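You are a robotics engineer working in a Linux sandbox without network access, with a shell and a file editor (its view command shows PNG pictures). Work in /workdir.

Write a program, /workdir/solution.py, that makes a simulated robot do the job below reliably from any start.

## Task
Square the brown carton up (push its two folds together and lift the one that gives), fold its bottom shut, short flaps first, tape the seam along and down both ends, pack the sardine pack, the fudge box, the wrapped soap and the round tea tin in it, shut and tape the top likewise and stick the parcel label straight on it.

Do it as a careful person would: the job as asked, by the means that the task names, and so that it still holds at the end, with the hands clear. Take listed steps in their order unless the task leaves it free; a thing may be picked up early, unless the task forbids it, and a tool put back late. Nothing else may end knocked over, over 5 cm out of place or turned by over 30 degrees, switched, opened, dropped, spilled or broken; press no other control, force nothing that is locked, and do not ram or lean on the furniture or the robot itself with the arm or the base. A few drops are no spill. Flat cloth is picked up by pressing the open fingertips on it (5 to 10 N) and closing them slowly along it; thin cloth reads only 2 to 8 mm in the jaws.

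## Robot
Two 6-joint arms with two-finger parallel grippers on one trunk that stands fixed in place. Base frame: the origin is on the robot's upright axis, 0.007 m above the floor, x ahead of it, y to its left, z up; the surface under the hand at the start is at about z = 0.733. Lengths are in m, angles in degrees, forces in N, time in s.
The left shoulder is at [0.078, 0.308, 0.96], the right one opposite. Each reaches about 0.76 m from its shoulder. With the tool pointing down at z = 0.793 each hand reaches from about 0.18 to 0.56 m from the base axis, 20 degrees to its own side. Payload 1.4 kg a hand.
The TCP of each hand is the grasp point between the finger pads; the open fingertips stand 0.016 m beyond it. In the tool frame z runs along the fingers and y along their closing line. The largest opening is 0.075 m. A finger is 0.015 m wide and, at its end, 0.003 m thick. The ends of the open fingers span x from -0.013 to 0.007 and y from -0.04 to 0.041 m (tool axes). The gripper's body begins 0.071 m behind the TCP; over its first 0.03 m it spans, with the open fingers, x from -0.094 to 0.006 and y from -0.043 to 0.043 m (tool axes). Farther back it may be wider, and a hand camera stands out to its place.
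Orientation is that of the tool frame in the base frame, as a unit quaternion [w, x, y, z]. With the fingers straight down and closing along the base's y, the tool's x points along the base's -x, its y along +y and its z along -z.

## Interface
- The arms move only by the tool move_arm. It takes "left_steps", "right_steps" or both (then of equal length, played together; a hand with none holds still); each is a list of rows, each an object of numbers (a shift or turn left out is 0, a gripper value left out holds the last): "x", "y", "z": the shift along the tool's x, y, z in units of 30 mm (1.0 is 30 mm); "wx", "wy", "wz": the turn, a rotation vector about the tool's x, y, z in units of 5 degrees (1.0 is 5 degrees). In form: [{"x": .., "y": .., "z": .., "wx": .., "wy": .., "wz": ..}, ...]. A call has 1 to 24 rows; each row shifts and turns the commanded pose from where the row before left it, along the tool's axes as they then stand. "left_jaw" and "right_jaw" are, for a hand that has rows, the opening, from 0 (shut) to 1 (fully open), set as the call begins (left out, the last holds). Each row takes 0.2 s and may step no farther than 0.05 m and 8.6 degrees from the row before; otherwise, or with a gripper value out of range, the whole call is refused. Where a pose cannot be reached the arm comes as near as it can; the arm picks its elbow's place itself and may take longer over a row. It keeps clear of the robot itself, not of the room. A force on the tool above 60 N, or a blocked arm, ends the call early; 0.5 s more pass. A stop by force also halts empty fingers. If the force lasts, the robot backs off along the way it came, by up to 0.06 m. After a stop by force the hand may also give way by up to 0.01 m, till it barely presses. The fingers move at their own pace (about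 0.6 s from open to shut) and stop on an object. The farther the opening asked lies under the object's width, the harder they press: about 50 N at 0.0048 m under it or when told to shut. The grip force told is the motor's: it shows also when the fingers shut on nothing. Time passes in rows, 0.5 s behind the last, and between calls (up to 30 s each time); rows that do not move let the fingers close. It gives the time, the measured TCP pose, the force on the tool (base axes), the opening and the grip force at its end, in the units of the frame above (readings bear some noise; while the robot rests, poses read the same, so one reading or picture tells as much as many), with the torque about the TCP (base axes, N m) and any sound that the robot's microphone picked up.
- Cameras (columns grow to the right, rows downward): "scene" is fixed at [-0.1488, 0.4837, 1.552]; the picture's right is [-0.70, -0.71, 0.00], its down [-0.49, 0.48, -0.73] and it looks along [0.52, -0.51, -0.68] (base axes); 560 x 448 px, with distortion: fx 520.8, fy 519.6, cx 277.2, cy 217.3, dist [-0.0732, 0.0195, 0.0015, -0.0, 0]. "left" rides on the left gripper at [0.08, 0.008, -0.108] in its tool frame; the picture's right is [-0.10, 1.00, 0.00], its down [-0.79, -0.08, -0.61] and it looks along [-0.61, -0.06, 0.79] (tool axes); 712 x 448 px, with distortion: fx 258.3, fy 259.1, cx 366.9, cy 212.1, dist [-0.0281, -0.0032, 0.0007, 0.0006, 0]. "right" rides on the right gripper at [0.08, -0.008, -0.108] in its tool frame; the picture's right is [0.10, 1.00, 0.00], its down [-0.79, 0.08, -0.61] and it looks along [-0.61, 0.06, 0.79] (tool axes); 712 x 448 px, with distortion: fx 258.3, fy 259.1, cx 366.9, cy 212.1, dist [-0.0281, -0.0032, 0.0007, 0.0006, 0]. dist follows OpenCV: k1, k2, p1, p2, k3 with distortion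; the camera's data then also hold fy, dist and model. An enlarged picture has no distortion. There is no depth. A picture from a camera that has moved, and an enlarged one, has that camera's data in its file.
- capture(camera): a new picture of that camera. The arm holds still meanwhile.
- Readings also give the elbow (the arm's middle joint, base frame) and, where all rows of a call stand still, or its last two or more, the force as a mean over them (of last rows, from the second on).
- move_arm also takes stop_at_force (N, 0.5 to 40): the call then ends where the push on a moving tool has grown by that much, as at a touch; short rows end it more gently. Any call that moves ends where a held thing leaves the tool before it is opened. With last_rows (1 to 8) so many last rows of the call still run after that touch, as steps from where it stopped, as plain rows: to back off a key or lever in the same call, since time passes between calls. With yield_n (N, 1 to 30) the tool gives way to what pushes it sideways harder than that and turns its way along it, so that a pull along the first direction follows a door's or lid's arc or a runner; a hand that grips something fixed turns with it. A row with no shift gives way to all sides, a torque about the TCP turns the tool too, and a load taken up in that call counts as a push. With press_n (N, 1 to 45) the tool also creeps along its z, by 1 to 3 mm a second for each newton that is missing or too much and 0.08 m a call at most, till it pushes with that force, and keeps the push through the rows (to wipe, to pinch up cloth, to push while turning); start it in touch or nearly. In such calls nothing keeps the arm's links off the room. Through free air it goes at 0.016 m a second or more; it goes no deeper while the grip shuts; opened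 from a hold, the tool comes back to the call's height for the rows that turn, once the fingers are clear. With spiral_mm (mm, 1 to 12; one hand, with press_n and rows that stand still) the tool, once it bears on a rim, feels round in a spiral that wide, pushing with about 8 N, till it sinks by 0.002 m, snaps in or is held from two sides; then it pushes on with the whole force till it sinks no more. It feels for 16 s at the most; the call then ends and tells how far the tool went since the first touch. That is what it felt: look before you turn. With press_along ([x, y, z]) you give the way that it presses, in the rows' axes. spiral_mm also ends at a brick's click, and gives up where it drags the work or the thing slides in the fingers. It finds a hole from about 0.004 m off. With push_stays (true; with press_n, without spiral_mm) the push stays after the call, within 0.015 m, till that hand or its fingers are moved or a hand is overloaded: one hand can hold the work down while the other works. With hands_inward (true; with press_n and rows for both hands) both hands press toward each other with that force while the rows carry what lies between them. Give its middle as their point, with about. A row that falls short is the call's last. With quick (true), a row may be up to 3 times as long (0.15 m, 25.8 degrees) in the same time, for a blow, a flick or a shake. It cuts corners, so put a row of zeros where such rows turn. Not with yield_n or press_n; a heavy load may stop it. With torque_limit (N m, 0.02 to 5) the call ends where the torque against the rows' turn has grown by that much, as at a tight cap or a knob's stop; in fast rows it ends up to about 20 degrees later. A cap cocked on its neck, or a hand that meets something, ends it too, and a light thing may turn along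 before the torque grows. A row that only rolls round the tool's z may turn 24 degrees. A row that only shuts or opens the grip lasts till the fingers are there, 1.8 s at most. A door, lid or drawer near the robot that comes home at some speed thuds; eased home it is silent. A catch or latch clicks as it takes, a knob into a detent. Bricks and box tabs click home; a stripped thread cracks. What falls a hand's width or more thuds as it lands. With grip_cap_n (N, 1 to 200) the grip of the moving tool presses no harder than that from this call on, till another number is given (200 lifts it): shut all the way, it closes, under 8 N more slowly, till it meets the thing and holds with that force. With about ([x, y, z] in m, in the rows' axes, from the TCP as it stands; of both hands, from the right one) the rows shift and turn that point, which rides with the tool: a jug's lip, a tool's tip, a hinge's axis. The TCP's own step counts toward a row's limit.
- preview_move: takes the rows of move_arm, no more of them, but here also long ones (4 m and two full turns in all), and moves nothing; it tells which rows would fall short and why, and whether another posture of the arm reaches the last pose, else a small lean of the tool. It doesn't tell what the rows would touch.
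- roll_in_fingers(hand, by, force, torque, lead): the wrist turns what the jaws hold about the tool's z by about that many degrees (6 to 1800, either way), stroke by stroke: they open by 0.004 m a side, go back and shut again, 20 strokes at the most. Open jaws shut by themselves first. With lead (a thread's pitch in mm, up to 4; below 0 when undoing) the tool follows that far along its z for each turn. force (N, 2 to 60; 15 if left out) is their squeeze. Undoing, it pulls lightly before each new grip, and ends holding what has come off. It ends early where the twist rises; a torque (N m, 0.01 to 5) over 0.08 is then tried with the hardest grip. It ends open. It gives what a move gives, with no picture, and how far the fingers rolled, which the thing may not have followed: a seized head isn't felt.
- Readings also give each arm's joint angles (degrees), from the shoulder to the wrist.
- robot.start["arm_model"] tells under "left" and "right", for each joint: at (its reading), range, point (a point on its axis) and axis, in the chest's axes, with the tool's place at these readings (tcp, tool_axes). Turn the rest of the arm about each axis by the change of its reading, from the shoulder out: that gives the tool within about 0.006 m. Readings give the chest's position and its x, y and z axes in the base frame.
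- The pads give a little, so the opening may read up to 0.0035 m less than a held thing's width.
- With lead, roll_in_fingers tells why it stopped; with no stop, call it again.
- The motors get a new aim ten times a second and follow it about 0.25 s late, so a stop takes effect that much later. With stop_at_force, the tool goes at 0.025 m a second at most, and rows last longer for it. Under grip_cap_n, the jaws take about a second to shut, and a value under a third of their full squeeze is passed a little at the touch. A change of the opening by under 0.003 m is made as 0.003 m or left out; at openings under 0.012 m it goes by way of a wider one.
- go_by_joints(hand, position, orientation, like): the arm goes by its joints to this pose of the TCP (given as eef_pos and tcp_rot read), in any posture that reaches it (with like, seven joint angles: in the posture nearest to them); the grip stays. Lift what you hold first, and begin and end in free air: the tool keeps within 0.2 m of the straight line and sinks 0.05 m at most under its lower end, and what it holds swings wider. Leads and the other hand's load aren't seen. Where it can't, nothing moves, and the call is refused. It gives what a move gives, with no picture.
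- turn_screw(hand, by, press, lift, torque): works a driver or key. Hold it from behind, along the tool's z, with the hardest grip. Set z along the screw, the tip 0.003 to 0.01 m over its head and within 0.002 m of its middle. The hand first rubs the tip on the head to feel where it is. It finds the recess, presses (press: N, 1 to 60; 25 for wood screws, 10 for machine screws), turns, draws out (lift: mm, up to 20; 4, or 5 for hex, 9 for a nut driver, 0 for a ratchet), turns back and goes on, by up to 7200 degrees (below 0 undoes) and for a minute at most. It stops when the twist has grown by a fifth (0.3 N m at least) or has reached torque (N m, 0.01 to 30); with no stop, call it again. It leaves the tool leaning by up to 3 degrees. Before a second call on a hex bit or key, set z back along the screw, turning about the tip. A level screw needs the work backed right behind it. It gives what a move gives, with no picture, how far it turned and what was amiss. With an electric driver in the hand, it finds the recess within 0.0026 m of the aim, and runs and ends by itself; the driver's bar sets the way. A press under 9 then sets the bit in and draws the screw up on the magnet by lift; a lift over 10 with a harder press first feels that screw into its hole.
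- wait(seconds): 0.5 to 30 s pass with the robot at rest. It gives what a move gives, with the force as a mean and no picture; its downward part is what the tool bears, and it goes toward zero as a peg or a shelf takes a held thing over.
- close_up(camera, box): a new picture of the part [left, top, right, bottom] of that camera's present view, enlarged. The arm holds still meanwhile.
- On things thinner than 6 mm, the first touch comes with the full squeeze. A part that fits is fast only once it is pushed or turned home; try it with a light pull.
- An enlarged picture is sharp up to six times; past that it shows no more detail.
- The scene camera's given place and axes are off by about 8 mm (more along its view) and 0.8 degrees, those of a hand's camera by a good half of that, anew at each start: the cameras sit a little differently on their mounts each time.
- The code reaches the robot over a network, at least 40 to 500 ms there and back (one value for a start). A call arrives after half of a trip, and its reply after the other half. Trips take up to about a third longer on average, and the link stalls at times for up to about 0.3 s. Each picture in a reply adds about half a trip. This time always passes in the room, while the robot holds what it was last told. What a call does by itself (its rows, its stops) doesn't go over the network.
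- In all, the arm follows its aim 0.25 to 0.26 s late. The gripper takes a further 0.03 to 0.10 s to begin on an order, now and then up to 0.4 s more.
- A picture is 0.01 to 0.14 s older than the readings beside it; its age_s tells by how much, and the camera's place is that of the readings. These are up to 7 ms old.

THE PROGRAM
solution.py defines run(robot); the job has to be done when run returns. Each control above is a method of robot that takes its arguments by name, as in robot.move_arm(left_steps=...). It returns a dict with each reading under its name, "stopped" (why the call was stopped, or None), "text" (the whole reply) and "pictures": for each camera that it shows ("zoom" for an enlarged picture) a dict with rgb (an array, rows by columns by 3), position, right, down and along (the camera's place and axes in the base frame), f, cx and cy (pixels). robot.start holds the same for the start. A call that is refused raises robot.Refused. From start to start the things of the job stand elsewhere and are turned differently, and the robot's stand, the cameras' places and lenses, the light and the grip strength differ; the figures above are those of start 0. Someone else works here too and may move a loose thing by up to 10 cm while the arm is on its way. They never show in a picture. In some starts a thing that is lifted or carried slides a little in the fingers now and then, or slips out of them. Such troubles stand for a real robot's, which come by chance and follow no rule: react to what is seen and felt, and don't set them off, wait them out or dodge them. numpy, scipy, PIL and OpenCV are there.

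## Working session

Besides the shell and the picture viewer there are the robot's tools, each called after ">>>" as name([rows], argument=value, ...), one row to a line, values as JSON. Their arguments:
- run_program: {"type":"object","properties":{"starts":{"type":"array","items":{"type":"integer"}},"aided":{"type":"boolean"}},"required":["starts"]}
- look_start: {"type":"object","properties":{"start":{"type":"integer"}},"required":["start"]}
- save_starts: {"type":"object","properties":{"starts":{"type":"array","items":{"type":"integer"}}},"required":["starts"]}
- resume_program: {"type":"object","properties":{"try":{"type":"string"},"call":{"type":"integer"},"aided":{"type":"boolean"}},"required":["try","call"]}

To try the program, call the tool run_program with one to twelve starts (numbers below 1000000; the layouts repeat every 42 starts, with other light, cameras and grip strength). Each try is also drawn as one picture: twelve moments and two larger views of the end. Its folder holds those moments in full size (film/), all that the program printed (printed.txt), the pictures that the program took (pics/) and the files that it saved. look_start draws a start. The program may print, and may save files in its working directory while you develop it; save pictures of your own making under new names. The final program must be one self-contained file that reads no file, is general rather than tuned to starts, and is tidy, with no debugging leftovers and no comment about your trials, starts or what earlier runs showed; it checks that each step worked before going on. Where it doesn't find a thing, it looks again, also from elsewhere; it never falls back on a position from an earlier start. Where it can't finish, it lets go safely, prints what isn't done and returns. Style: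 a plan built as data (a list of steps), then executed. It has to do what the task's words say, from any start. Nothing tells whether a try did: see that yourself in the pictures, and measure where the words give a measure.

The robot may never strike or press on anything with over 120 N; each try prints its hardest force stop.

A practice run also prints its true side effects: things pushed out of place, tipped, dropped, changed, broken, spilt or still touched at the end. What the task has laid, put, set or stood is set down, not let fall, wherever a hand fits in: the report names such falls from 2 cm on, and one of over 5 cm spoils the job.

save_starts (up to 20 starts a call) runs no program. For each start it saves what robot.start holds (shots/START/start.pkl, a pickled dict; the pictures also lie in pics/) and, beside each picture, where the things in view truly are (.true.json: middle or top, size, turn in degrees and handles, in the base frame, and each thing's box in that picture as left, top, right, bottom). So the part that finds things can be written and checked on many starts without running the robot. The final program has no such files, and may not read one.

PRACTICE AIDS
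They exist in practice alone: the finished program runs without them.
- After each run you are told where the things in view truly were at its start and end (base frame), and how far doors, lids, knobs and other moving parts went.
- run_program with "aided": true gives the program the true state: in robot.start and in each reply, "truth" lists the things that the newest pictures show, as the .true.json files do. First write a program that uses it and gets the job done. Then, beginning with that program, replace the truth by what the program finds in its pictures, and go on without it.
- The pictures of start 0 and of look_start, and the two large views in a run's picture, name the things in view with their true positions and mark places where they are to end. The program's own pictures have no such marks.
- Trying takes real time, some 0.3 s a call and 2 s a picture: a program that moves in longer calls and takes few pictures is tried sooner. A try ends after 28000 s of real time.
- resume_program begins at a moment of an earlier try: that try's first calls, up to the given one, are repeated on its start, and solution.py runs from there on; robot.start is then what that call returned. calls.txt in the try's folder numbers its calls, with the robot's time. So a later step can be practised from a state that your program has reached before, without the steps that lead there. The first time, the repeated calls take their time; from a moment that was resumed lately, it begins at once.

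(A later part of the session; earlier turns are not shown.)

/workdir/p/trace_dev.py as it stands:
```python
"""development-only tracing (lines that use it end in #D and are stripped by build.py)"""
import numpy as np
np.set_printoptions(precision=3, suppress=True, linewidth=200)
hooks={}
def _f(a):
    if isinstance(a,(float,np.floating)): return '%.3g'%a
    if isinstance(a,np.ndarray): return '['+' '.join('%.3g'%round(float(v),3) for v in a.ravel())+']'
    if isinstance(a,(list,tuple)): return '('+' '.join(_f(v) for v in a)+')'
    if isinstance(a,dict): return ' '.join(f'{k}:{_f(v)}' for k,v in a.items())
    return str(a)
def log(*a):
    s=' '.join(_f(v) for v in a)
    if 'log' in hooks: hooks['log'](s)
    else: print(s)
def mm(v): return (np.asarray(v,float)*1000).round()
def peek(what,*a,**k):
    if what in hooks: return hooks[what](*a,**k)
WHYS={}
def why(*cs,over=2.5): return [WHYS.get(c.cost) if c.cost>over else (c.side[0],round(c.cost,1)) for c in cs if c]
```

```bash
cd /workdir && cat p/geometry.py p/arms.py p/rig.py
```

```text
import itertools
import math
from collections import namedtuple

import cv2
import numpy as np
from scipy.optimize import least_squares
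from scipy.spatial.transform import Rotation

from trace_dev import log, mm, peek, why, WHYS  #D

# ---------------------------------------------------------------- geometry

X, Y, Z = np.eye(3)


def unit(v):
    v = np.asarray(v, float)
    return v / (np.linalg.norm(v, axis=-1, keepdims=True) + 1e-12)


def expm(v):
    """Rotation matrices for rotation vectors."""
    v = np.asarray(v, float)
    angle = np.sqrt((v * v).sum(-1))[..., None, None] + 1e-12
    K = np.zeros(v.shape + (3,))
    K[..., (2, 0, 1), (1, 2, 0)], K[..., (1, 2, 0), (2, 0, 1)] = v, -v
    K /= angle
    return np.eye(3) + np.sin(angle) * K + (1 - np.cos(angle)) * (K @ K)


def logm(R):
    return Rotation.from_matrix(R).as_rotvec()


def rot(axis, degrees):
    return expm(np.multiply.outer(np.radians(degrees), unit(axis)))


def pose(p=(0, 0, 0), R=np.eye(3)):
    T = np.zeros(np.broadcast_shapes(np.shape(p)[:-1], np.shape(R)[:-2]) + (4, 4))
    T[..., :3, 3], T[..., :3, :3], T[..., 3, 3] = p, R, 1
    return T


def turn(axis, degrees):
    return pose(R=rot(axis, degrees))


def inv(T):
    R = np.swapaxes(T[..., :3, :3], -1, -2)
    return pose(-(R @ T[..., :3, 3:])[..., 0], R)


def apply(T, points):
    """Many points through one pose, or one point through many poses."""
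    return np.asarray(points, float) @ np.swapaxes(T[..., :3, :3], -1, -2) + T[..., :3, 3]


def axes(z, x=None, y=None):
    """Rotation with this z axis, and its x (or y) axis as near as can be to the given one."""
    z = unit(z)
    x = np.cross(y, z) if x is None else np.asarray(x, float)
    x = unit(x - z * (x * z).sum(-1, keepdims=True))
    return np.stack([x, np.cross(z, x), z + 0 * x], -1)


def nudge(v):
    """Pose for a shift and a rotation vector."""
    return pose(v[..., :3], expm(v[..., 3:]))


def offset(A, B):
    """The shift and the rotation vector, in A's axes, that take A to B."""
    D = inv(A) @ B
    return np.concatenate([D[..., :3, 3], logm(D[..., :3, :3])], -1)


def blend(A, B, share):
    return A @ nudge(np.multiply.outer(share, offset(A, B)))


def gap(A, B):
    """Distance (m) and angle (degrees) between poses."""
    v = offset(A, B)
    return np.linalg.norm(v[..., :3], axis=-1), np.degrees(np.linalg.norm(v[..., 3:], axis=-1))


def heading(v):
    return math.degrees(math.atan2(v[1], v[0]))


def wrap(degrees, period=360):
    return (degrees + period / 2) % period - period / 2


def grid(*ranges):
    return np.array(list(itertools.product(*ranges)), float)


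# A box, or with more than four sides a cylinder round its z axis.
Solid = namedtuple("Solid", "pose half colour sides", defaults=(None, 4))


def moved(T, solids):
    return [solid._replace(pose=T @ solid.pose) for solid in solids]


def corners(solids):
    return np.concatenate([apply(s.pose, grid((-1, 1), (-1, 1), (-1, 1)) * s.half) for s in solids])


def distance(points, solid):
    """How far points lie outside the solid's box (below 0: inside)."""
    d = np.abs((points - solid.pose[:3, 3]) @ solid.pose[:3, :3]) - solid.half
    outside = np.maximum(d, 0)
    deepest = np.maximum(np.maximum(d[..., 0], d[..., 1]), d[..., 2])
    return np.sqrt(np.einsum("...k,...k", outside, outside)) + np.minimum(deepest, 0)
from geometry import *

# ---------------------------------------------------------------- the robot's build

SIDES = ("left", "right")
SIGN = {"left": 1.0, "right": -1.0}
OTHER = {"left": "right", "right": "left"}

# Joint vectors are in radians: base yaw, three pitches, wrist yaw, roll; all right-handed,
# and zero with the upper arm upright and the rest pointing ahead.
UPPER, FORE, FORE_UP, WRIST, HAND, HAND_SIDE = 0.264, 0.245, 0.06, 0.074, 0.1663, 0.044
LINKS = pose([[0, 0, 0], [0.02, 0, 0], [0, 0, UPPER], [FORE, 0, FORE_UP], [WRIST, 0, 0], [0, 0, 0]])
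JOINT_AXES = (2, 1, 1, 1, 2, 0)
TOOL = pose([HAND, 0, -HAND_SIDE], np.column_stack([-Z, Y, X]))
SHOULDER = {side: np.array([0.06, 0.3 * SIGN[side], 0.96]) for side in SIDES}
LOW = {"left": np.radians([-173, -88, -88, -88, -88, -118]), "right": np.radians([-148, -88, -88, -88, -88, -118])}
HIGH = {"left": np.radians([148, 118, 85, 88, 88, 118]), "right": np.radians([173, 118, 85, 88, 88, 118])}
STIFFNESS = np.array([80.0, 80, 80, 10, 10, 10])
FRICTION = np.radians([0.4, 1.0, 1.0, 1.2, 1.2, 1.2])
MOUNT = {side: pose([0.08, 0.008 * s, -0.108], axes([-0.61, -0.06 * s, 0.79], [-0.1 * s, 1, 0])) for side, s in SIGN.items()}
TRUE_AT = np.radians([0, 10, 16, 64, 0, 0])
TIP = np.array([-0.003, 0.0, 0.016])
ARM_BALLS = {1: np.array([(0, 0, 0.13, 0.042), (0, 0, 0.2, 0.042)]),
             2: np.array([(0, 0, 0, 0.055), (0.06, 0, 0.06, 0.045), (0.12, 0, 0.06, 0.038), (0.18, 0, 0.06, 0.038)]),
             3: np.array([(0, 0, 0, 0.045), (0.03, 0, 0.05, 0.035), (0.074, 0, 0.06, 0.037)])}
TRUNK = [Solid(pose([0, 0, 0.5]), (0.16, 0.42, 0.355)), Solid(pose([-0.05, 0, 1.2]), (0.05, 0.1, 0.4))]


def hand_parts(opening):
    """Balls (x, y, z, radius) in the tool frame that cover the two fingers, the body, the motor and the camera."""
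    finger = []
    for s in (0.0, 0.2, 0.45, 0.7, 0.95):
        r = 0.0015 + 0.011 * s
        finger += [(x, opening / 2 + r, 0.0145 - 0.078 * s, r) for x in np.linspace(0.005 - r, r - 0.010 - 0.078 * s, 2 + (s > 0.5))]
    return [np.array(finger), np.array(finger) * [1, -1, 1, 1],
            grid((-0.008, -0.044, -0.080), (-0.029, 0.029), [-0.085], [0.016]),
            grid([-0.044], [0], (-0.12, -0.15, -0.175), [0.032]),
            np.array([(0.01, 0, -0.124, 0.008), (0.045, 0, -0.122, 0.008), (0.088, 0, -0.118, 0.018)])]


def carry(T, balls):
    """Centres of balls that ride on one pose or many."""
    return balls[:, :3] @ np.swapaxes(T[..., :3, :3], -1, -2) + T[..., None, :3, 3]


class Arm:
    """An arm's geometry. Its trim holds the offsets of its joints, and nudges of its camera and of its stand.

    The stand is placed so that the offsets leave the TCP where it is read in the posture TRUE_AT.
    Joint vectors, poses and trims may be single or come in arrays."""

    def __init__(self, side, trim=np.zeros(18)):
        self.side, self.offsets, self.mount = side, trim[..., :6], MOUNT[side] @ nudge(trim[..., 6:12])
        self.stand = pose(SHOULDER[side])
        read, bare = (self.forward(q)[..., :3, 3] for q in (TRUE_AT, TRUE_AT + self.offsets))
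        self.stand = pose(read) @ nudge(trim[..., 12:]) @ pose(-bare) @ self.stand

    def frames(self, q):
        """Frames of the six links and of the tool."""
        q = np.asarray(q)
        T, frames, cos, sin = self.stand, [], np.cos(q), np.sin(q)
        for n, k in enumerate(JOINT_AXES):
            M = LINKS[n] + np.zeros(q.shape[:-1] + (1, 1))
            i, j = (k + 1) % 3, (k + 2) % 3
            M[..., i, i], M[..., j, j], M[..., j, i], M[..., i, j] = cos[..., n], cos[..., n], sin[..., n], -sin[..., n]
            T = T @ M
            frames.append(T)
        return frames + [T @ TOOL]

    def forward(self, q):
        return self.frames(q)[-1]

    def jacobian(self, q, point):
        """How a point of the tool shifts with each joint."""
        frames = self.frames(q)
        w = np.stack([F[..., :3, k] for F, k in zip(frames, JOINT_AXES)], -1)
        return np.cross(w, apply(frames[-1], point)[..., None] - np.stack([F[..., :3, 3] for F in frames[:6]], -1), axis=-2)

    def inverse(self, T):
        """Joints for tool poses, and their least margin to a limit in degrees (below 0: out of reach)."""
        T = inv(self.stand) @ T
        x, y, z = (np.moveaxis(T[..., :3, k], -1, 0) for k in range(3))
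        w = np.moveaxis(apply(T, [-HAND_SIDE, 0, -HAND]), -1, 0)
        q1 = np.arctan2(w[1], w[0])
        c, s = np.cos(q1), np.sin(q1)
        pitch = np.arctan2(-z[2], c * z[0] + s * z[1])
        q5 = np.arcsin(np.clip(c * z[1] - s * z[0], -1, 1))
        r = np.hypot(w[0], w[1]) - 0.02 - WRIST * np.cos(pitch)
        h = w[2] + WRIST * np.sin(pitch)
        fore, d = math.hypot(FORE, FORE_UP), np.hypot(r, h)
        bend = np.arccos(np.clip((d * d - UPPER ** 2 - fore ** 2) / (2 * UPPER * fore), -1, 1))
        q2 = np.arctan2(r, h) - np.arctan2(fore * np.sin(bend), UPPER + fore * np.cos(bend))
        q3 = bend - math.pi / 2 + math.atan2(FORE_UP, FORE)
        q4 = wrap(pitch - q2 - q3, 2 * math.pi)
        up = np.array([c * np.sin(pitch), s * np.sin(pitch), np.cos(pitch)])
        q = np.stack([q1, q2, q3, q4, q5, np.arctan2((up * y).sum(0), -(up * x).sum(0))], -1)
        low, high = self.limits()
        return q, np.minimum(np.degrees(np.minimum(q - low, high - q).min(-1)), 500 * (UPPER + fore - d))

    def limits(self):
        return LOW[self.side] + np.maximum(self.offsets, 0), HIGH[self.side] + np.minimum(self.offsets, 0)

    def balls(self, q, hand):
        """Centres and radii of the balls that cover the arm, after those of its hand."""
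        frames = self.frames(q)
        groups = [(frames[6], hand)] + [(frames[k], balls) for k, balls in ARM_BALLS.items()]
        return np.concatenate([carry(*group) for group in groups], -2), np.concatenate([balls[:, 3] for _, balls in groups])

    def lumps(self, q, opening, own_camera):
        """Convex groups of balls that hide things from a camera."""
        frames = self.frames(q)
        parts = hand_parts(opening)
        parts[:3] = [part * [1, 1, 1, 0] + np.c_[0 * r, 0.3 * r * np.sign(part[:, 1]), 0 * r, 1.3 * r] for part in parts[:3] for r in [part[:, 3]]]
        groups = [(frames[6], part) for part in parts[:4 if own_camera else 5]]
        groups += [(frames[0], np.array([(0, 0, -0.1, 0.05), (0.01, 0, 0, 0.055)])), (frames[2], ARM_BALLS[2]),
                   (frames[1], np.array([(0, 0, 0, 0.045), (0, 0, UPPER, 0.045)])), (frames[3], ARM_BALLS[3])]
        return [(carry(*group), group[1][:, 3] + (0.003 if own_camera else 0.01)) for group in groups]


AS_READ = {side: Arm(side) for side in SIDES}
from models import *

# ---------------------------------------------------------------- driving the robot

CAMERAS = SIDES + ("scene",)
OPEN, GENTLY = 0.075, 0.025

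# The whole trim holds that of each arm, and then the scene camera's nudge.
ARM_SPREAD = np.repeat([0.009, 0.04, 0.0045, 0.007, 0.0025, 0.007], 3)
TRIM_SPREAD = np.r_[ARM_SPREAD, ARM_SPREAD, 0.008, 0.008, 0.014, [0.014] * 3]
TRIM_OF = {"left": slice(0, 18), "right": slice(18, 36), "scene": slice(36, 42)}

# What a hand carries, in the tool frame: balls that cover it, its weight and where that acts, and the point that it works with;
# then its name, the thing itself, and the tool's pose in its level frame.
Load = namedtuple("Load", "balls weight middle point name thing grip", defaults=(np.zeros((0, 4)), 0.0, TIP, TIP, None, None, None))
Shot = namedtuple("Shot", "camera picture joints openings")


class Failed(Exception):
    """Something did not go as it should; the step may be tried again."""


def trimmed_eye(shot, trim):
    own = trim[..., TRIM_OF[shot.camera]]
    if shot.camera == "scene":
        return pose(shot.picture["position"], axes(shot.picture["along"], shot.picture["right"])) @ nudge(own)
    arm = Arm(shot.camera, own)
    return arm.forward(shot.joints[shot.camera] + arm.offsets) @ arm.mount


def trim_effect(shot, trim):
    """How each value of the trim nudges the shot's camera."""
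    return offset(trimmed_eye(shot, trim), trimmed_eye(shot, trim + 1e-4 * np.eye(len(trim)))).T / 1e-4


class Rig:
    """The robot with true poses in and out: it makes up for joint offsets, friction and softness."""

    def __init__(self, robot):
        self.robot, self.reply, self.sounds = robot, robot.start, ""
        self.scene = robot.start["pictures"]["scene"]
        self.set_trim(0 * TRIM_SPREAD, np.diag(TRIM_SPREAD ** 2))
        self.greys = {camera: [] for camera in CAMERAS}
        self.load = {side: Load() for side in SIDES}
        self.friction = {side: FRICTION for side in SIDES}
        self.restart()

    def set_trim(self, trim, doubt):
        self.trim, self.trim_doubt = trim, doubt
        self.arms = {side: Arm(side, trim[TRIM_OF[side]]) for side in SIDES}

    def restart(self):
        """Take the measured poses as the commanded ones."""
        self.sent = {side: self.reading(side) for side in SIDES}
        self.aim = {side: self.joints(side) for side in SIDES}
        self.drag, self.bias = ({side: np.zeros(6) for side in SIDES} for _ in range(2))
        self.push = {side: np.zeros(3) for side in SIDES}

    def call(self, control, **arguments):
        try:
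            reply = getattr(self.robot, control)(**arguments)
        except self.robot.Refused as refusal:
            raise Failed(f"{control} was refused: {refusal}") from refusal
        peek("call", self, control, reply)  #D
        if "left_eef_pos" in reply:
            self.reply = reply
        self.sounds += " ".join(line for line in reply["text"].split("\n") if "heard" in line)
        return reply

    def reading(self, side):
        return pose(self.reply[side + "_eef_pos"], Rotation.from_quat(np.roll(self.reply[side + "_tcp_rot"], -1)).as_matrix())

    def joints(self, side):
        return AS_READ[side].inverse(self.reading(side))[0] + self.arms[side].offsets

    def hand(self, side):
        return self.arms[side].forward(self.joints(side))

    def point(self, side):
        """Where the fingertips, or the working point of what they hold, are."""
        return apply(self.hand(side), self.load[side].point)

    def lag(self, side):
        """From the working point to where it should be."""
        return apply(self.arms[side].forward(self.aim[side]), self.load[side].point) - self.point(side)

    def opening(self, side):
        return self.reply[side + "_grip_width"]

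    def give(self, side, q, force):
        """How far the joints yield under the hand's load and this push."""
        load = self.load[side]
        torque = np.einsum("...ij,...i", self.arms[side].jacobian(q, load.point), force) + load.weight * self.arms[side].jacobian(q, load.middle)[..., 2, :]
        return torque / STIFFNESS

    def rubbing(self, side, q):
        """How far friction holds the joints back, going the way they last went."""
        return self.drag[side] * self.friction[side] * [1, 1 + 0.8 * max(math.sin(q[1]), -0.3), 1, 1, 1, 1]

    def effort(self, side):
        """The force that the working point exerts, as the joints' yielding shows it."""
        q = self.joints(side)
        strain = AS_READ[side].inverse(self.sent[side])[0] + self.arms[side].offsets - q - self.give(side, q, np.zeros(3)) - self.rubbing(side, q)
        return np.linalg.lstsq(self.arms[side].jacobian(q, self.load[side].point).T / (STIFFNESS * FRICTION)[:, None], strain / FRICTION, rcond=None)[0]

    def leads(self, side, path, forces):
        """By how much the command must run ahead of each joint vector, against friction and softness."""
        at, drags = self.joints(side), []
        for q in path + 0.2 * (self.give(side, path, forces) - self.give(side, path, self.push[side])):
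            moving = 1 - np.exp(-((q - at) / 0.004) ** 2)
            self.drag[side] = self.drag[side] + moving * (np.sign(q - at) - self.drag[side])
            at = at + moving * (q - at)
            drags.append(self.rubbing(side, q))
        return np.array(drags) + self.bias[side] - self.arms[side].offsets + self.give(side, path, forces)

    def learn_friction(self, side):
        """After a move through free air: joints that fell short have more friction than was thought."""
        short = np.clip((self.aim[side] - self.joints(side)) * self.drag[side] ** 3, -0.015, 0.015)
        self.friction[side] = np.clip(self.friction[side] + 0.2 * short, 0.3 * FRICTION, 2.5 * FRICTION)

    def play(self, paths, push=None, jaws=None, **options):
        """Take the arms through joint vectors, one a row, while their pushes change to the given ones."""
        commands = {}
        for side, path in paths.items():
            forces = np.linspace(self.push[side], (push or {}).get(side, np.zeros(3)), len(path) + 1)[1:]
            least = np.maximum(LOW[side], np.radians([-180, -90, -74, -90, -86, -120]))
            wanted = np.clip(path + self.leads(side, path, forces), least + 0.02, HIGH[side] - [0.02, 0.02, 0.02, 0.02, 0.05, 0.02])
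            commands[side] = np.vstack([AS_READ[side].inverse(self.sent[side])[0], wanted])
            self.aim[side], self.push[side] = path[-1], forces[-1]
        steps = [gap(P[:-1], P[1:]) for side, Q in commands.items() for P in [AS_READ[side].forward(Q)]]
        parts = np.max([np.maximum(far / 0.046, turned / 8) for far, turned in steps], 0).astype(int) + 1
        poses = {side: AS_READ[side].forward(np.concatenate([np.linspace(a, b, n + 1)[1:] for a, b, n in zip(Q, Q[1:], parts)]))
                 for side, Q in commands.items()}
        options.update({side + "_jaw": float(np.clip(width / OPEN, 0, 1)) for side, width in (jaws or {}).items()})
        for first in range(0, parts.sum(), 24):
            for side, P in poses.items():
                P = np.array([self.sent[side], *P[first:first + 24]])
                rows = offset(P[:-1], P[1:]) / np.repeat([0.03, math.radians(5)], 3)
                options[side + "_steps"] = [dict(zip(("x", "y", "z", "wx", "wy", "wz"), row)) for row in rows.tolist()]
                self.sent[side] = P[-1]
            reply = self.call("move_arm", **options)
            if reply["stopped"] or "out of reach" in reply["text"]:
                self.restart()
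                raise Failed(reply["stopped"] or "a pose was out of reach")

    def move(self, goals, speed=0.12, rest=0, **options):
        """Move hands in straight lines to a pose each, or through equally many."""
        ways = {side: np.array([self.arms[side].forward(self.aim[side]), *np.reshape(goal, (-1, 4, 4))]) for side, goal in goals.items()}
        steps = [gap(P[:-1], P[1:]) for P in ways.values()]
        parts = np.max([np.maximum(far, turned / 250) / (0.2 * speed) for far, turned in steps], 0).astype(int) + 1
        paths = {}
        for side, P in ways.items():
            poses = np.concatenate([blend(A, B, np.linspace(0, 1, n + 1)[1:]) for A, B, n in zip(P, P[1:], parts)] + [P[-1:]] * rest)
            paths[side], margin = self.arms[side].inverse(poses)
            if margin.min() < -8:
                raise Failed(f"the {side} arm cannot go that way")
        self.play(paths, **options)

    def creep(self, goals, within=0.003, tries=3, most=12.0, loose=None, **options):
        """Move, then make up for what the hands lack, but not along the loose ways or beyond a force. True if they got there."""
        for left in range(tries)[::-1]:
            self.move(goals, **options)
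            goals, lacks = {side: self.arms[side].forward(self.aim[side]) for side in goals}, {}
            for side, goal in goals.items():
                ways = np.reshape((loose or {}).get(side, []), (-1, 3))
                goal = pose(-ways.T @ ways @ self.lag(side)) @ goal
                far, turned = gap(goal @ pose(self.load[side].point), self.hand(side) @ pose(self.load[side].point))
                if max(far, 0.0012 * turned) > within:
                    lacks[side] = np.clip(self.arms[side].inverse(goal)[0] - self.joints(side), -0.15, 0.15)
            if not lacks:
                return True
            for side, lack in lacks.items() if left else ():
                strain = np.linalg.norm(self.effort(side) - self.push[side]) / most
                self.bias[side] = (self.bias[side] + lack * (lack * self.drag[side] > 0)) / max(1, strain)
        return False

    def grip(self, side, width, force=200):
        """Set the jaws and give the opening that they come to."""
        self.play({side: np.array([self.aim[side]] * (4 if force > 50 else 7))}, self.push, {side: width}, grip_cap_n=force)
        return self.opening(side)

    def wait(self, seconds):
        self.call("wait", seconds=seconds)

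    def snapshot(self, camera, picture):
        return Shot(camera, picture, {side: self.joints(side) - self.arms[side].offsets for side in SIDES}, {side: self.opening(side) for side in SIDES})

    def shoot(self, camera, around=None):
        """A new picture; the scene camera's is enlarged to the points given."""
        if around is not None and camera == "scene":
            size = np.array(self.scene["rgb"].shape[1::-1])
            local = apply(inv(trimmed_eye(self.snapshot(camera, self.scene), self.trim)), around)
            pixels = local[:, :2] / local[:, 2:] * self.scene["f"] + [self.scene["cx"], self.scene["cy"]]
            half = size * np.clip((0.5 * np.ptp(pixels, axis=0) + 25) / size, 0.1, 0.5).max()
            middle = np.clip((pixels.min(0) + pixels.max(0)) / 2, half, size - half)
            box = np.r_[middle - half, middle + half].astype(int).tolist()
            return self.snapshot(camera, self.call("close_up", camera=camera, box=box)["pictures"]["zoom"])
        return self.snapshot(camera, self.call("capture", camera=camera)["pictures"][camera])

    def view(self, shot):
        effect, camera = trim_effect(shot, self.trim), shot.camera
        play = np.repeat([0.0004, 0.0004] if camera == "scene" else [0.0015, 0.005], 3)
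        lumps = [lump for side in SIDES for lump in self.arms[side].lumps(shot.joints[side] + self.arms[side].offsets, shot.openings[side], side == camera)]
        return View(shot.picture, trimmed_eye(shot, self.trim), np.linalg.cholesky(effect @ self.trim_doubt @ effect.T + np.diag(play ** 2)),
                    lumps, np.median(self.greys[camera], 0) if self.greys[camera] else None)
```

```bash
cd /workdir && cat p/models.py p/planner.py
```

```text
from sight import *

# ---------------------------------------------------------------- the things' shapes

# A thing's form is the list of values that its shape takes besides its pose.
Thing = namedtuple("Thing", "pose form", defaults=((),))

# The carton's frame rides on its front wall: origin in the middle of the squared carton, x along the seam,
# z towards its top. Its form is the corner's angle and those of its eight flaps, inward from straight.
LENGTH, WIDTH, HEIGHT, FLAP, CARD = 0.244, 0.174, 0.101, 0.085, 0.004
WALLS = ("left", "back", "right", "front")
SHORT, LONG = WALLS[::2], WALLS[1::2]
ENDS = {"top": 1, "bottom": -1}
HINGES = ["corner"] + [(wall, end) for end in ENDS for wall in WALLS]

# Colour, usual half sizes and number of sides.
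GOODS = {"sardine pack": ("yellow", (0.052, 0.028, 0.0135), 4), "fudge box": ("purple", (0.05, 0.024, 0.018), 4),
         "wrapped soap": ("pink", (0.0385, 0.0245, 0.014), 4), "tea tin": ("green", (0.0255, 0.0255, 0.0195), 24)}

# The tape gun's frame: origin in the roller, x away from the handle, y towards the roll.
ROLL, HANDLE, GUN_MIDDLE, ROLLER = np.array([-0.1073, 0.0578, 0.002]), np.array([-0.23, 0.031, 0]), np.array([-0.115, 0.045, 0]), 0.013

# The label's frame: x from its free end towards the feeder's back.
LABEL, FEEDER_HEIGHT = (0.057, 0.038, 0.0003), 0.0745


def carton_plates(carton):
    """Walls and flaps, each with x along the crease, y outward and z away from the middle or the crease."""
    B, form = carton
    turns = rot(Z, np.array([-form[0], 0, 180 - form[0], 180]))
    along, across = (LENGTH - CARD) * X / 2, (WIDTH - CARD) * turns[2, :, 0] / 2
    walls = B @ pose(np.array([along, across, -along, -across]) + across - (WIDTH - CARD) * Y / 2, turns) @ pose(CARD / 2 * Y)
    halves, rims = np.tile([WIDTH - CARD, LENGTH - CARD], 2) / 2, np.tile([HEIGHT / 2 - 0.0035, HEIGHT / 2], 2)
    plates = {wall: Solid(W, (half, CARD / 2, rim), "card") for wall, W, half, rim in zip(WALLS, walls, halves, rims)}
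    for (end, s), angles in zip(ENDS.items(), np.reshape(form[1:], (2, 4))):
        poses = walls @ np.diag([s, 1, s, 1]) @ pose(rims[:, None] * Z, rot(X, angles)) @ pose(FLAP / 2 * Z)
        plates.update({(wall, end): Solid(F, (half - 0.002, CARD / 2, FLAP / 2), "card") for wall, F, half in zip(WALLS, poses, halves)})
    return plates


def angle(carton, hinge):
    return carton.form[HINGES.index(hinge)]


def flap_angles(carton, walls, end):
    return np.array([angle(carton, (wall, end)) for wall in walls])


def bent(carton, angles):
    """The carton with other angles at some hinges."""
    return carton._replace(form=np.array([angles.get(hinge, now) for hinge, now in zip(HINGES, carton.form)], float))


def shape(name, thing):
    """The solids that make up a thing."""
    if name == "carton":
        return list(carton_plates(thing).values())
    if name in GOODS:
        colour, half, sides = GOODS[name]
        return [Solid(thing.pose @ pose((thing.form[0] - 1) * half[2] * Z), np.multiply(half, thing.form[0]), colour, sides)]
    return moved(thing.pose, {
        "tape gun": [Solid(pose(ROLL), (0.053, 0.053, 0.024), "orange", 24), Solid(pose(ROLL), (0.0355, 0.0355, 0.026), "blue", 24),
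                     Solid(pose(HANDLE), (0.0635, 0.011, 0.014), "blue"), Solid(pose([-0.022, 0.008, 0]), (0.035, 0.018, 0.027))],
        "feeder": [Solid(pose(), LABEL, "white"), Solid(pose([0.0305, 0, -0.038]), (0.053, 0.059, 0.0365), "dark")],
        "label": [Solid(pose(), LABEL, "white")],
        "leaflet": [Solid(turn(Y, 29.5) @ pose(0.152 * Z), (0.001, 0.212, 0.152), "white"),
                    Solid(turn(Y, 29.5) @ pose([0.045, 0, 0.14]), (0.04, 0.19, 0.13))]}[name])


def stances(name, table):
    """The ways in which a thing may lie on the table, at the base frame's axis."""
    if name == "carton":
        return [Thing(pose((table + (WIDTH + CARD) / 2) * Z, rot(X, 90)), np.array([2.0] + [0] * 8))]
    if name in GOODS:
        half = GOODS[name][1]
        return [Thing(pose((table + half[k]) * Z, R), np.ones(1)) for k, R in ((2, np.eye(3)), (1, rot(X, 90)), (0, rot(Y, 90)))]
    return [Thing(pose((table + {"tape gun": 0.029, "feeder": FEEDER_HEIGHT, "leaflet": -0.007}[name]) * Z))]


Sighting = namedtuple("Sighting", "thing score spread fit")


def refit(name, views, thing, blockers=(), shift=0.015, twist=6.0, lift=0.001, tilt=0.2, form=None, **options):
    """Fit a thing to the views, starting from where it is thought to be."""
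    def placed(v):
        return Thing(pose(thing.pose[:3, 3] + v[:3], expm(np.radians(v[3:6])) @ thing.pose[:3, :3]), v[6:])

    form = np.full(len(thing.form), 0.05) if form is None else form
    spacing = {"carton": 0.012, "leaflet": 0.025}.get(name, 0.006)
    result = fit(views, lambda v: shape(name, placed(v)), np.r_[np.zeros(6), thing.form],
                 np.r_[shift, shift, lift, tilt, tilt, twist, form], blockers, spacing, **options)
    found = placed(result.values)
    score = result.match * min(1, result.count / 30) * min(1, coverage(views, result.eyes, shape(name, found), blockers) / 0.7)
    return Sighting(found, score, result.spread, result)


def search(name, views, ways, area, blockers=(), **options):
    """The best sighting of a thing anywhere in the area."""
    yaws = np.arange(0, 180, 15) if name in GOODS else np.arange(-50, 51, 10) if name == "feeder" else np.arange(0, 360, 10)
    found = []
    for rank, way in enumerate(ways):
        for place in likely_places(views, shape(name, way), area, yaws, 2 if rank else 4):
            seen = refit(name, views, way._replace(pose=place @ way.pose), blockers, **{"twist": 10, **options})
            found.append((seen.score - 0.08 * (rank > 0), seen))
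    return max(found, key=lambda f: f[0])[1]


def search_leaflet(views, table, behind, blockers):
    """The best sighting of the leaflet's stand, which faces the robot from behind the given point."""
    way = stances("leaflet", table)[0].pose
    places = [pose([behind[0] + x, behind[1] + y, 0], rot(Z, yaw)) for x, y, yaw in grid((0.15, 0.23, 0.31, 0.39), (-0.1, 0, 0.1), (-16, 0, 16))]
    return max((refit("leaflet", views, Thing(place @ way), blockers, 0.05, 12, 0.004, spans=(45, 20, 10, 5)) for place in places),
               key=lambda seen: seen.score)
from rig import *

# ---------------------------------------------------------------- planning moves

# One moment of a move: a pose for each candidate, the jaws' opening, the solids to keep off,
# those that the fingertips may touch, balls that cover what is held, and the other arm's joints.
Stage = namedtuple("Stage", "poses opening solids touched held other", defaults=((), np.zeros((0, 4)), None))
Choice = namedtuple("Choice", "cost side poses index")


def tool_turns():
    """An even spread of tool orientations, from level to straight down."""
    n = np.arange(160) + 0.5
    z = 0.05 - 1.05 * n / len(n)
    ways = np.c_[np.sqrt(1 - z * z) * np.cos(2.39996 * n), np.sqrt(1 - z * z) * np.sin(2.39996 * n), z]
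    return (axes(ways, X)[:, None] @ rot(Z, np.arange(0, 360, 20))).reshape(-1, 3, 3)


ANY_TURN = tool_turns()


def tip_at(point, R):
    """Tool poses that put the fingertips at the point."""
    return pose(point - R @ TIP, R)


def balls_round(solids, frame):
    """Balls that roughly cover solids, in the given frame."""
    balls = []
    for solid in moved(inv(frame), solids):
        r = max(min(solid.half), 0.008)
        inside = np.maximum(np.array(solid.half) - r, 0) * (1 if solid.sides == 4 else 0.8)
        centres = grid(*[np.linspace(-h, h, int(2 * h / (r + 0.025)) + 2) if h > 0.005 else [0] for h in inside])
        balls.append(np.c_[apply(solid.pose, centres), np.full(len(centres), r)])
    return np.concatenate(balls)


def viewpoints(side, target, distances, elevations):
    """Tool poses whose camera sees the target just beyond the fingertips."""
    far, around, down, roll = grid(distances, range(0, 360, 15), elevations, range(0, 360, 20)).T
    looking = rot(Z, around) @ rot(Y, down + 90)
    return pose(target - far[:, None] * looking[:, :, 2], looking @ rot(Z, roll) @ rot(X, -18)) @ inv(MOUNT[side])


def stacked(stages):
    return np.array(np.broadcast_arrays(*[np.reshape(stage.poses, (-1, 4, 4)) for stage in stages]))


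def cheapest(choices):
    return min(choices, key=lambda choice: choice[0])


class Planner(Rig):
    """Knows where the things are, and finds postures and ways that keep off them."""

    def __init__(self, robot):
        super().__init__(robot)
        self.table, self.things = 0.74, {}

    def solids(self, *but):
        return [solid for name, thing in self.things.items() if name not in but for solid in shape(name, thing)]

    def cramp(self, side, Q, stage, room=None):
        """How much each joint vector lacks of its clearance: 0 for nothing, 1 at a touch."""
        hand = np.vstack(hand_parts(stage.opening) + [stage.held])
        centres, radii = self.arms[side].balls(Q, hand)
        behind = np.ones(len(radii))
        behind[:len(hand)] = np.r_[TIP[2] - hand[:len(hand) - len(stage.held), 2], np.full(len(stage.held), 0.009)]
        want = np.clip(0.3 * behind, 0.004, 0.022) if room is None else np.full(len(radii), room)
        firm = (behind > 0.01) | (room is not None)
        lack = ((1 - (centres[..., 2] - radii - self.table - 1.5 * (room or 0)) / want) * firm).max(-1)
        flat = centres.reshape(-1, len(radii), 3)
        middles = flat.mean(0)
        sweep = np.linalg.norm(flat - middles, axis=2).max(0) + radii + want
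        for solids, counted in ((list(stage.solids) + TRUNK, True), (stage.touched, firm)):
            for solid in solids:
                near = np.flatnonzero((distance(middles, solid) < sweep) & counted)
                if len(near):
                    lack = np.maximum(lack, (1 - (distance(centres[..., near, :], solid) - radii[near]) / want[near]).max(-1))
        big = np.flatnonzero((radii > 0.0075) | (behind < 0.005))
        own = big[big < len(hand)]
        upper = carry(self.arms[side].frames(Q)[1], np.outer([0, 0.06, 0.12, 0.18], [0, 0, 1, 0]))
        pole = SHOULDER[side] + np.outer([-0.09, -0.04, 0.02], Z)
        for others, size in ((upper, 0.045), (pole, 0.062)):
            apart = np.linalg.norm(centres[..., own, None, :] - others[..., None, :, :], axis=-1).min(-1) - radii[own] - size
            lack = np.maximum(lack, 1.5 - apart.min(-1) / 0.03)
        if stage.other is not None:
            other = OTHER[side]
            others, sizes = self.arms[other].balls(stage.other, np.vstack(hand_parts(self.opening(other)) + [self.load[other].balls]))
            mine = centres[..., big, :]
            apart = np.sqrt(np.maximum((mine ** 2).sum(-1)[..., None] + (others ** 2).sum(-1) - 2 * mine @ others.T, 0))
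            lack = np.maximum(lack, 1 - ((apart - sizes).min(-1) - radii[big]).min(-1) / 0.03)
        return np.maximum(lack, 0)

    def rate(self, side, stages, prefer=0.0, stay=0.01, slack=np.inf):
        """What each candidate costs in reach and clearance; those that cannot come within slack of the best get no cost."""
        Q, margin = self.arms[side].inverse(stacked(stages))
        margin = np.minimum(margin, 84 - np.degrees(np.abs(Q[..., 4]))).min(0)
        cost = prefer + 2 * np.maximum(0, 1 - margin / 20) ** 2 + (12 - margin) * (margin < 2) + stay * ((Q[0] - self.aim[side]) ** 2).sum(-1)
        cost = cost + 10 * (np.abs(np.diff(Q, axis=0)) > 2.2).any((0, 2))
        order, total = np.argsort(cost), np.full(len(cost), np.inf)
        for first in range(0, min(len(order), 1500), 150):
            batch = order[first:first + 150]
            if first and cost[batch[0]] > min(total.min() + slack, cost.min() + 10):
                break
            lack = np.array([self.cramp(side, q[batch], stage) for q, stage in zip(Q, stages)])
            total[batch] = cost[batch] + 4 * lack.max(0) ** 2
            if total[batch].min() == total.min():  #D
                n = total[batch].argmin()  #D
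                self.why = (side, round(total.min(), 2), "margin", round(margin[batch[n]]), "lack", lack[:, n].round(1), "q", np.degrees(Q[0, batch[n]]).round())  #D
        return total

    def choose(self, side, stages, prefer=0.0, stay=0.01):
        """The candidate that is best within reach and clear of things at all stages."""
        total = self.rate(side, stages, prefer, stay, -0.2)
        WHYS[total.min()] = self.why  #D
        return Choice(total.min(), side, stacked(stages)[:, total.argmin()], total.argmin())

    def route(self, side, goal, stage):
        """Joint vectors, a row apart, along a smooth way to the goal that keeps off everything."""
        start, chance = self.aim[side], np.random.default_rng(int(10 * self.reply["time"]))

        def ways(bows, count):
            u = (0.5 - 0.5 * np.cos(np.linspace(0, math.pi, count)))[:, None]
            return start + u * (goal - start) + np.hstack([9 * u * (1 - u) ** 3, 16 * (u - u * u) ** 2, 9 * u ** 3 * (1 - u)]) @ bows

        ends = self.cramp(side, np.array([start, goal]), stage, 0.03)
        places = self.arms[side].forward(np.array([start, goal]))[:, :3, 3]

        def costs(bows):
            Q = ways(bows, 26)[:, 1:-1]
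            away = np.linalg.norm(self.arms[side].forward(Q)[..., None, :3, 3] - places, axis=-1)
            lack = np.maximum(self.cramp(side, Q, stage, 0.03) - (ends * np.clip(1.1 - away / 0.15, 0, 1)).max(-1), 0)
            low = np.minimum(np.maximum(self.arms[side].limits()[0] + 0.1, [-3, -1.3, -1.2, -3, -1.3, -3]), np.minimum(start, goal))
            high = np.maximum(np.minimum(self.arms[side].limits()[1] - 0.1, [3, 3, 3, 3, 1.3, 3]), np.maximum(start, goal))
            beyond = np.maximum(0, np.maximum(low - Q, Q - high)).sum((1, 2))
            length = np.linalg.norm(np.diff(Q, axis=1) * [1, 1, 1, 0.5, 0.5, 0.3], axis=2).sum(1)
            return 5 * (lack ** 2).sum(1) + 20 * beyond, length, lack.max(1)

        raised = np.array([[0, -0.3, 0, 0.3, 0, 0], [0, 0, -0.3, 0.3, 0, 0], [0, -0.3, -0.1, 0, 0, 0], [0, -0.3, 0.15, 0, 0, 0]])
        bows = np.concatenate([np.zeros((1, 3, 6))] + [raised[:, None] * np.array(shares)[:, None] * size for size in (0.4, 1, 1.8)
                                                       for shares in ((1, 0, 0), (0, 0, 1), (0.8, 0, 0.8))])
        for width in (0.3, 0.2, 0.4, 0.15, 0.3, 0.1, 0.15, 0.07, 0.05, 0.03):
            harm, length, worst = costs(bows)
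            order = np.argsort(harm + length)
            best = bows[order[0]]
            if harm[order[0]] < 0.1:
                break
            noise = chance.normal(size=(50, 3, 6)) * width * chance.uniform(0.1, 1, (50, 3, 1))
            bows = np.concatenate([bows[order[:5]], bows[order[np.arange(50) % 5]] * chance.uniform(0.8, 1.1, (50, 1, 1)) + noise])
        if harm[order[0]] > 0.3:  #D
            log("   route", side, "harm", harm[order[0]], "worst", worst[order[0]], "ends", ends, "length", length[order[0]])  #D
        if worst[order[0]] > 0.9:
            raise Failed(f"the {side} arm has no free way")
        Q = ways(best, 100)
        far, turned = gap(self.arms[side].forward(Q[:-1]), self.arms[side].forward(Q[1:]))
        rows = np.r_[0, np.cumsum(np.max([far / 0.04, turned / 7, np.abs(np.diff(Q, axis=0)).max(1) / 0.17], 0))]
        at = np.linspace(0, rows[-1], int(rows[-1]) + 2)[1:]
        return np.transpose([np.interp(np.r_[at[:-1], rows[-1] - min(0.3, 0.3 * rows[-1]), rows[-1]], rows, column) for column in Q.T])

    def go(self, side, goal, opening=None, but=()):
        """Take a hand through free air to a pose."""
        widest = max(self.opening(side), opening or 0)
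        stage = Stage(goal, widest, self.solids(*but), (), self.load[side].balls, self.joints(OTHER[side]))
        self.bias[side] = np.zeros(6)
        self.play({side: self.route(side, self.arms[side].inverse(goal)[0], stage)}, jaws=None if opening is None else {side: opening})
        if not self.load[side].weight:
            self.learn_friction(side)

    def drawn_back(self, side, start, up):
        """A pose this much higher that the hand can go straight to."""
        steps = np.c_[grid((-0.06, -0.03, 0, 0.03, 0.06), (-0.06, -0.03, 0, 0.03, 0.06)), np.full(25, up)]
        stages = [Stage(pose(share * steps) @ start, self.opening(side), (), self.solids(), self.load[side].balls, self.joints(OTHER[side]))
                  for share in (0.3, 0.6, 1)]
        return self.choose(side, stages, 5 * np.hypot(*steps[:, :2].T)).poses[-1]

    def lookout(self, side, target, far=0.42, aside=0.3):
        """Take a hand out of the other's way, to where its camera sees the target."""
        poses = viewpoints(side, target, far * np.array([0.7, 0.85, 1, 1.15, 1.3]), (35, 45, 55, 65, 75))
        eyes = (poses @ MOUNT[side])[:, :3, 3] - target
        prefer = (30 * (np.linalg.norm(eyes, axis=1) - far) ** 2 + 4 * (unit(eyes)[:, 2] - 0.75) ** 2
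                  + 60 * np.maximum(0, aside - SIGN[side] * (poses[:, 1, 3] - target[1])) ** 2
                  + 200 * np.maximum(0, self.table + 0.24 - poses[:, 2, 3]) ** 2 + 200 * np.maximum(0, 0.15 - poses[:, 0, 3]) ** 2)
        Q, margin = self.arms[side].inverse(poses)
        fair = margin > min(0, margin.max() - 5)
        poses, prefer = poses[fair], prefer[fair]
        parts = self.arms[side].balls(Q[fair], hand_parts(0)[3])[0] - target
        prefer += np.maximum(0, 1 - np.linalg.norm(np.cross(parts, unit(self.scene["position"] - target)), axis=2) / 0.2).mean(1) * 3
        stage = Stage(poses, OPEN, self.solids(), other=self.joints(OTHER[side]))
        self.go(side, self.choose(side, [stage], prefer, 0.03).poses[0])
```

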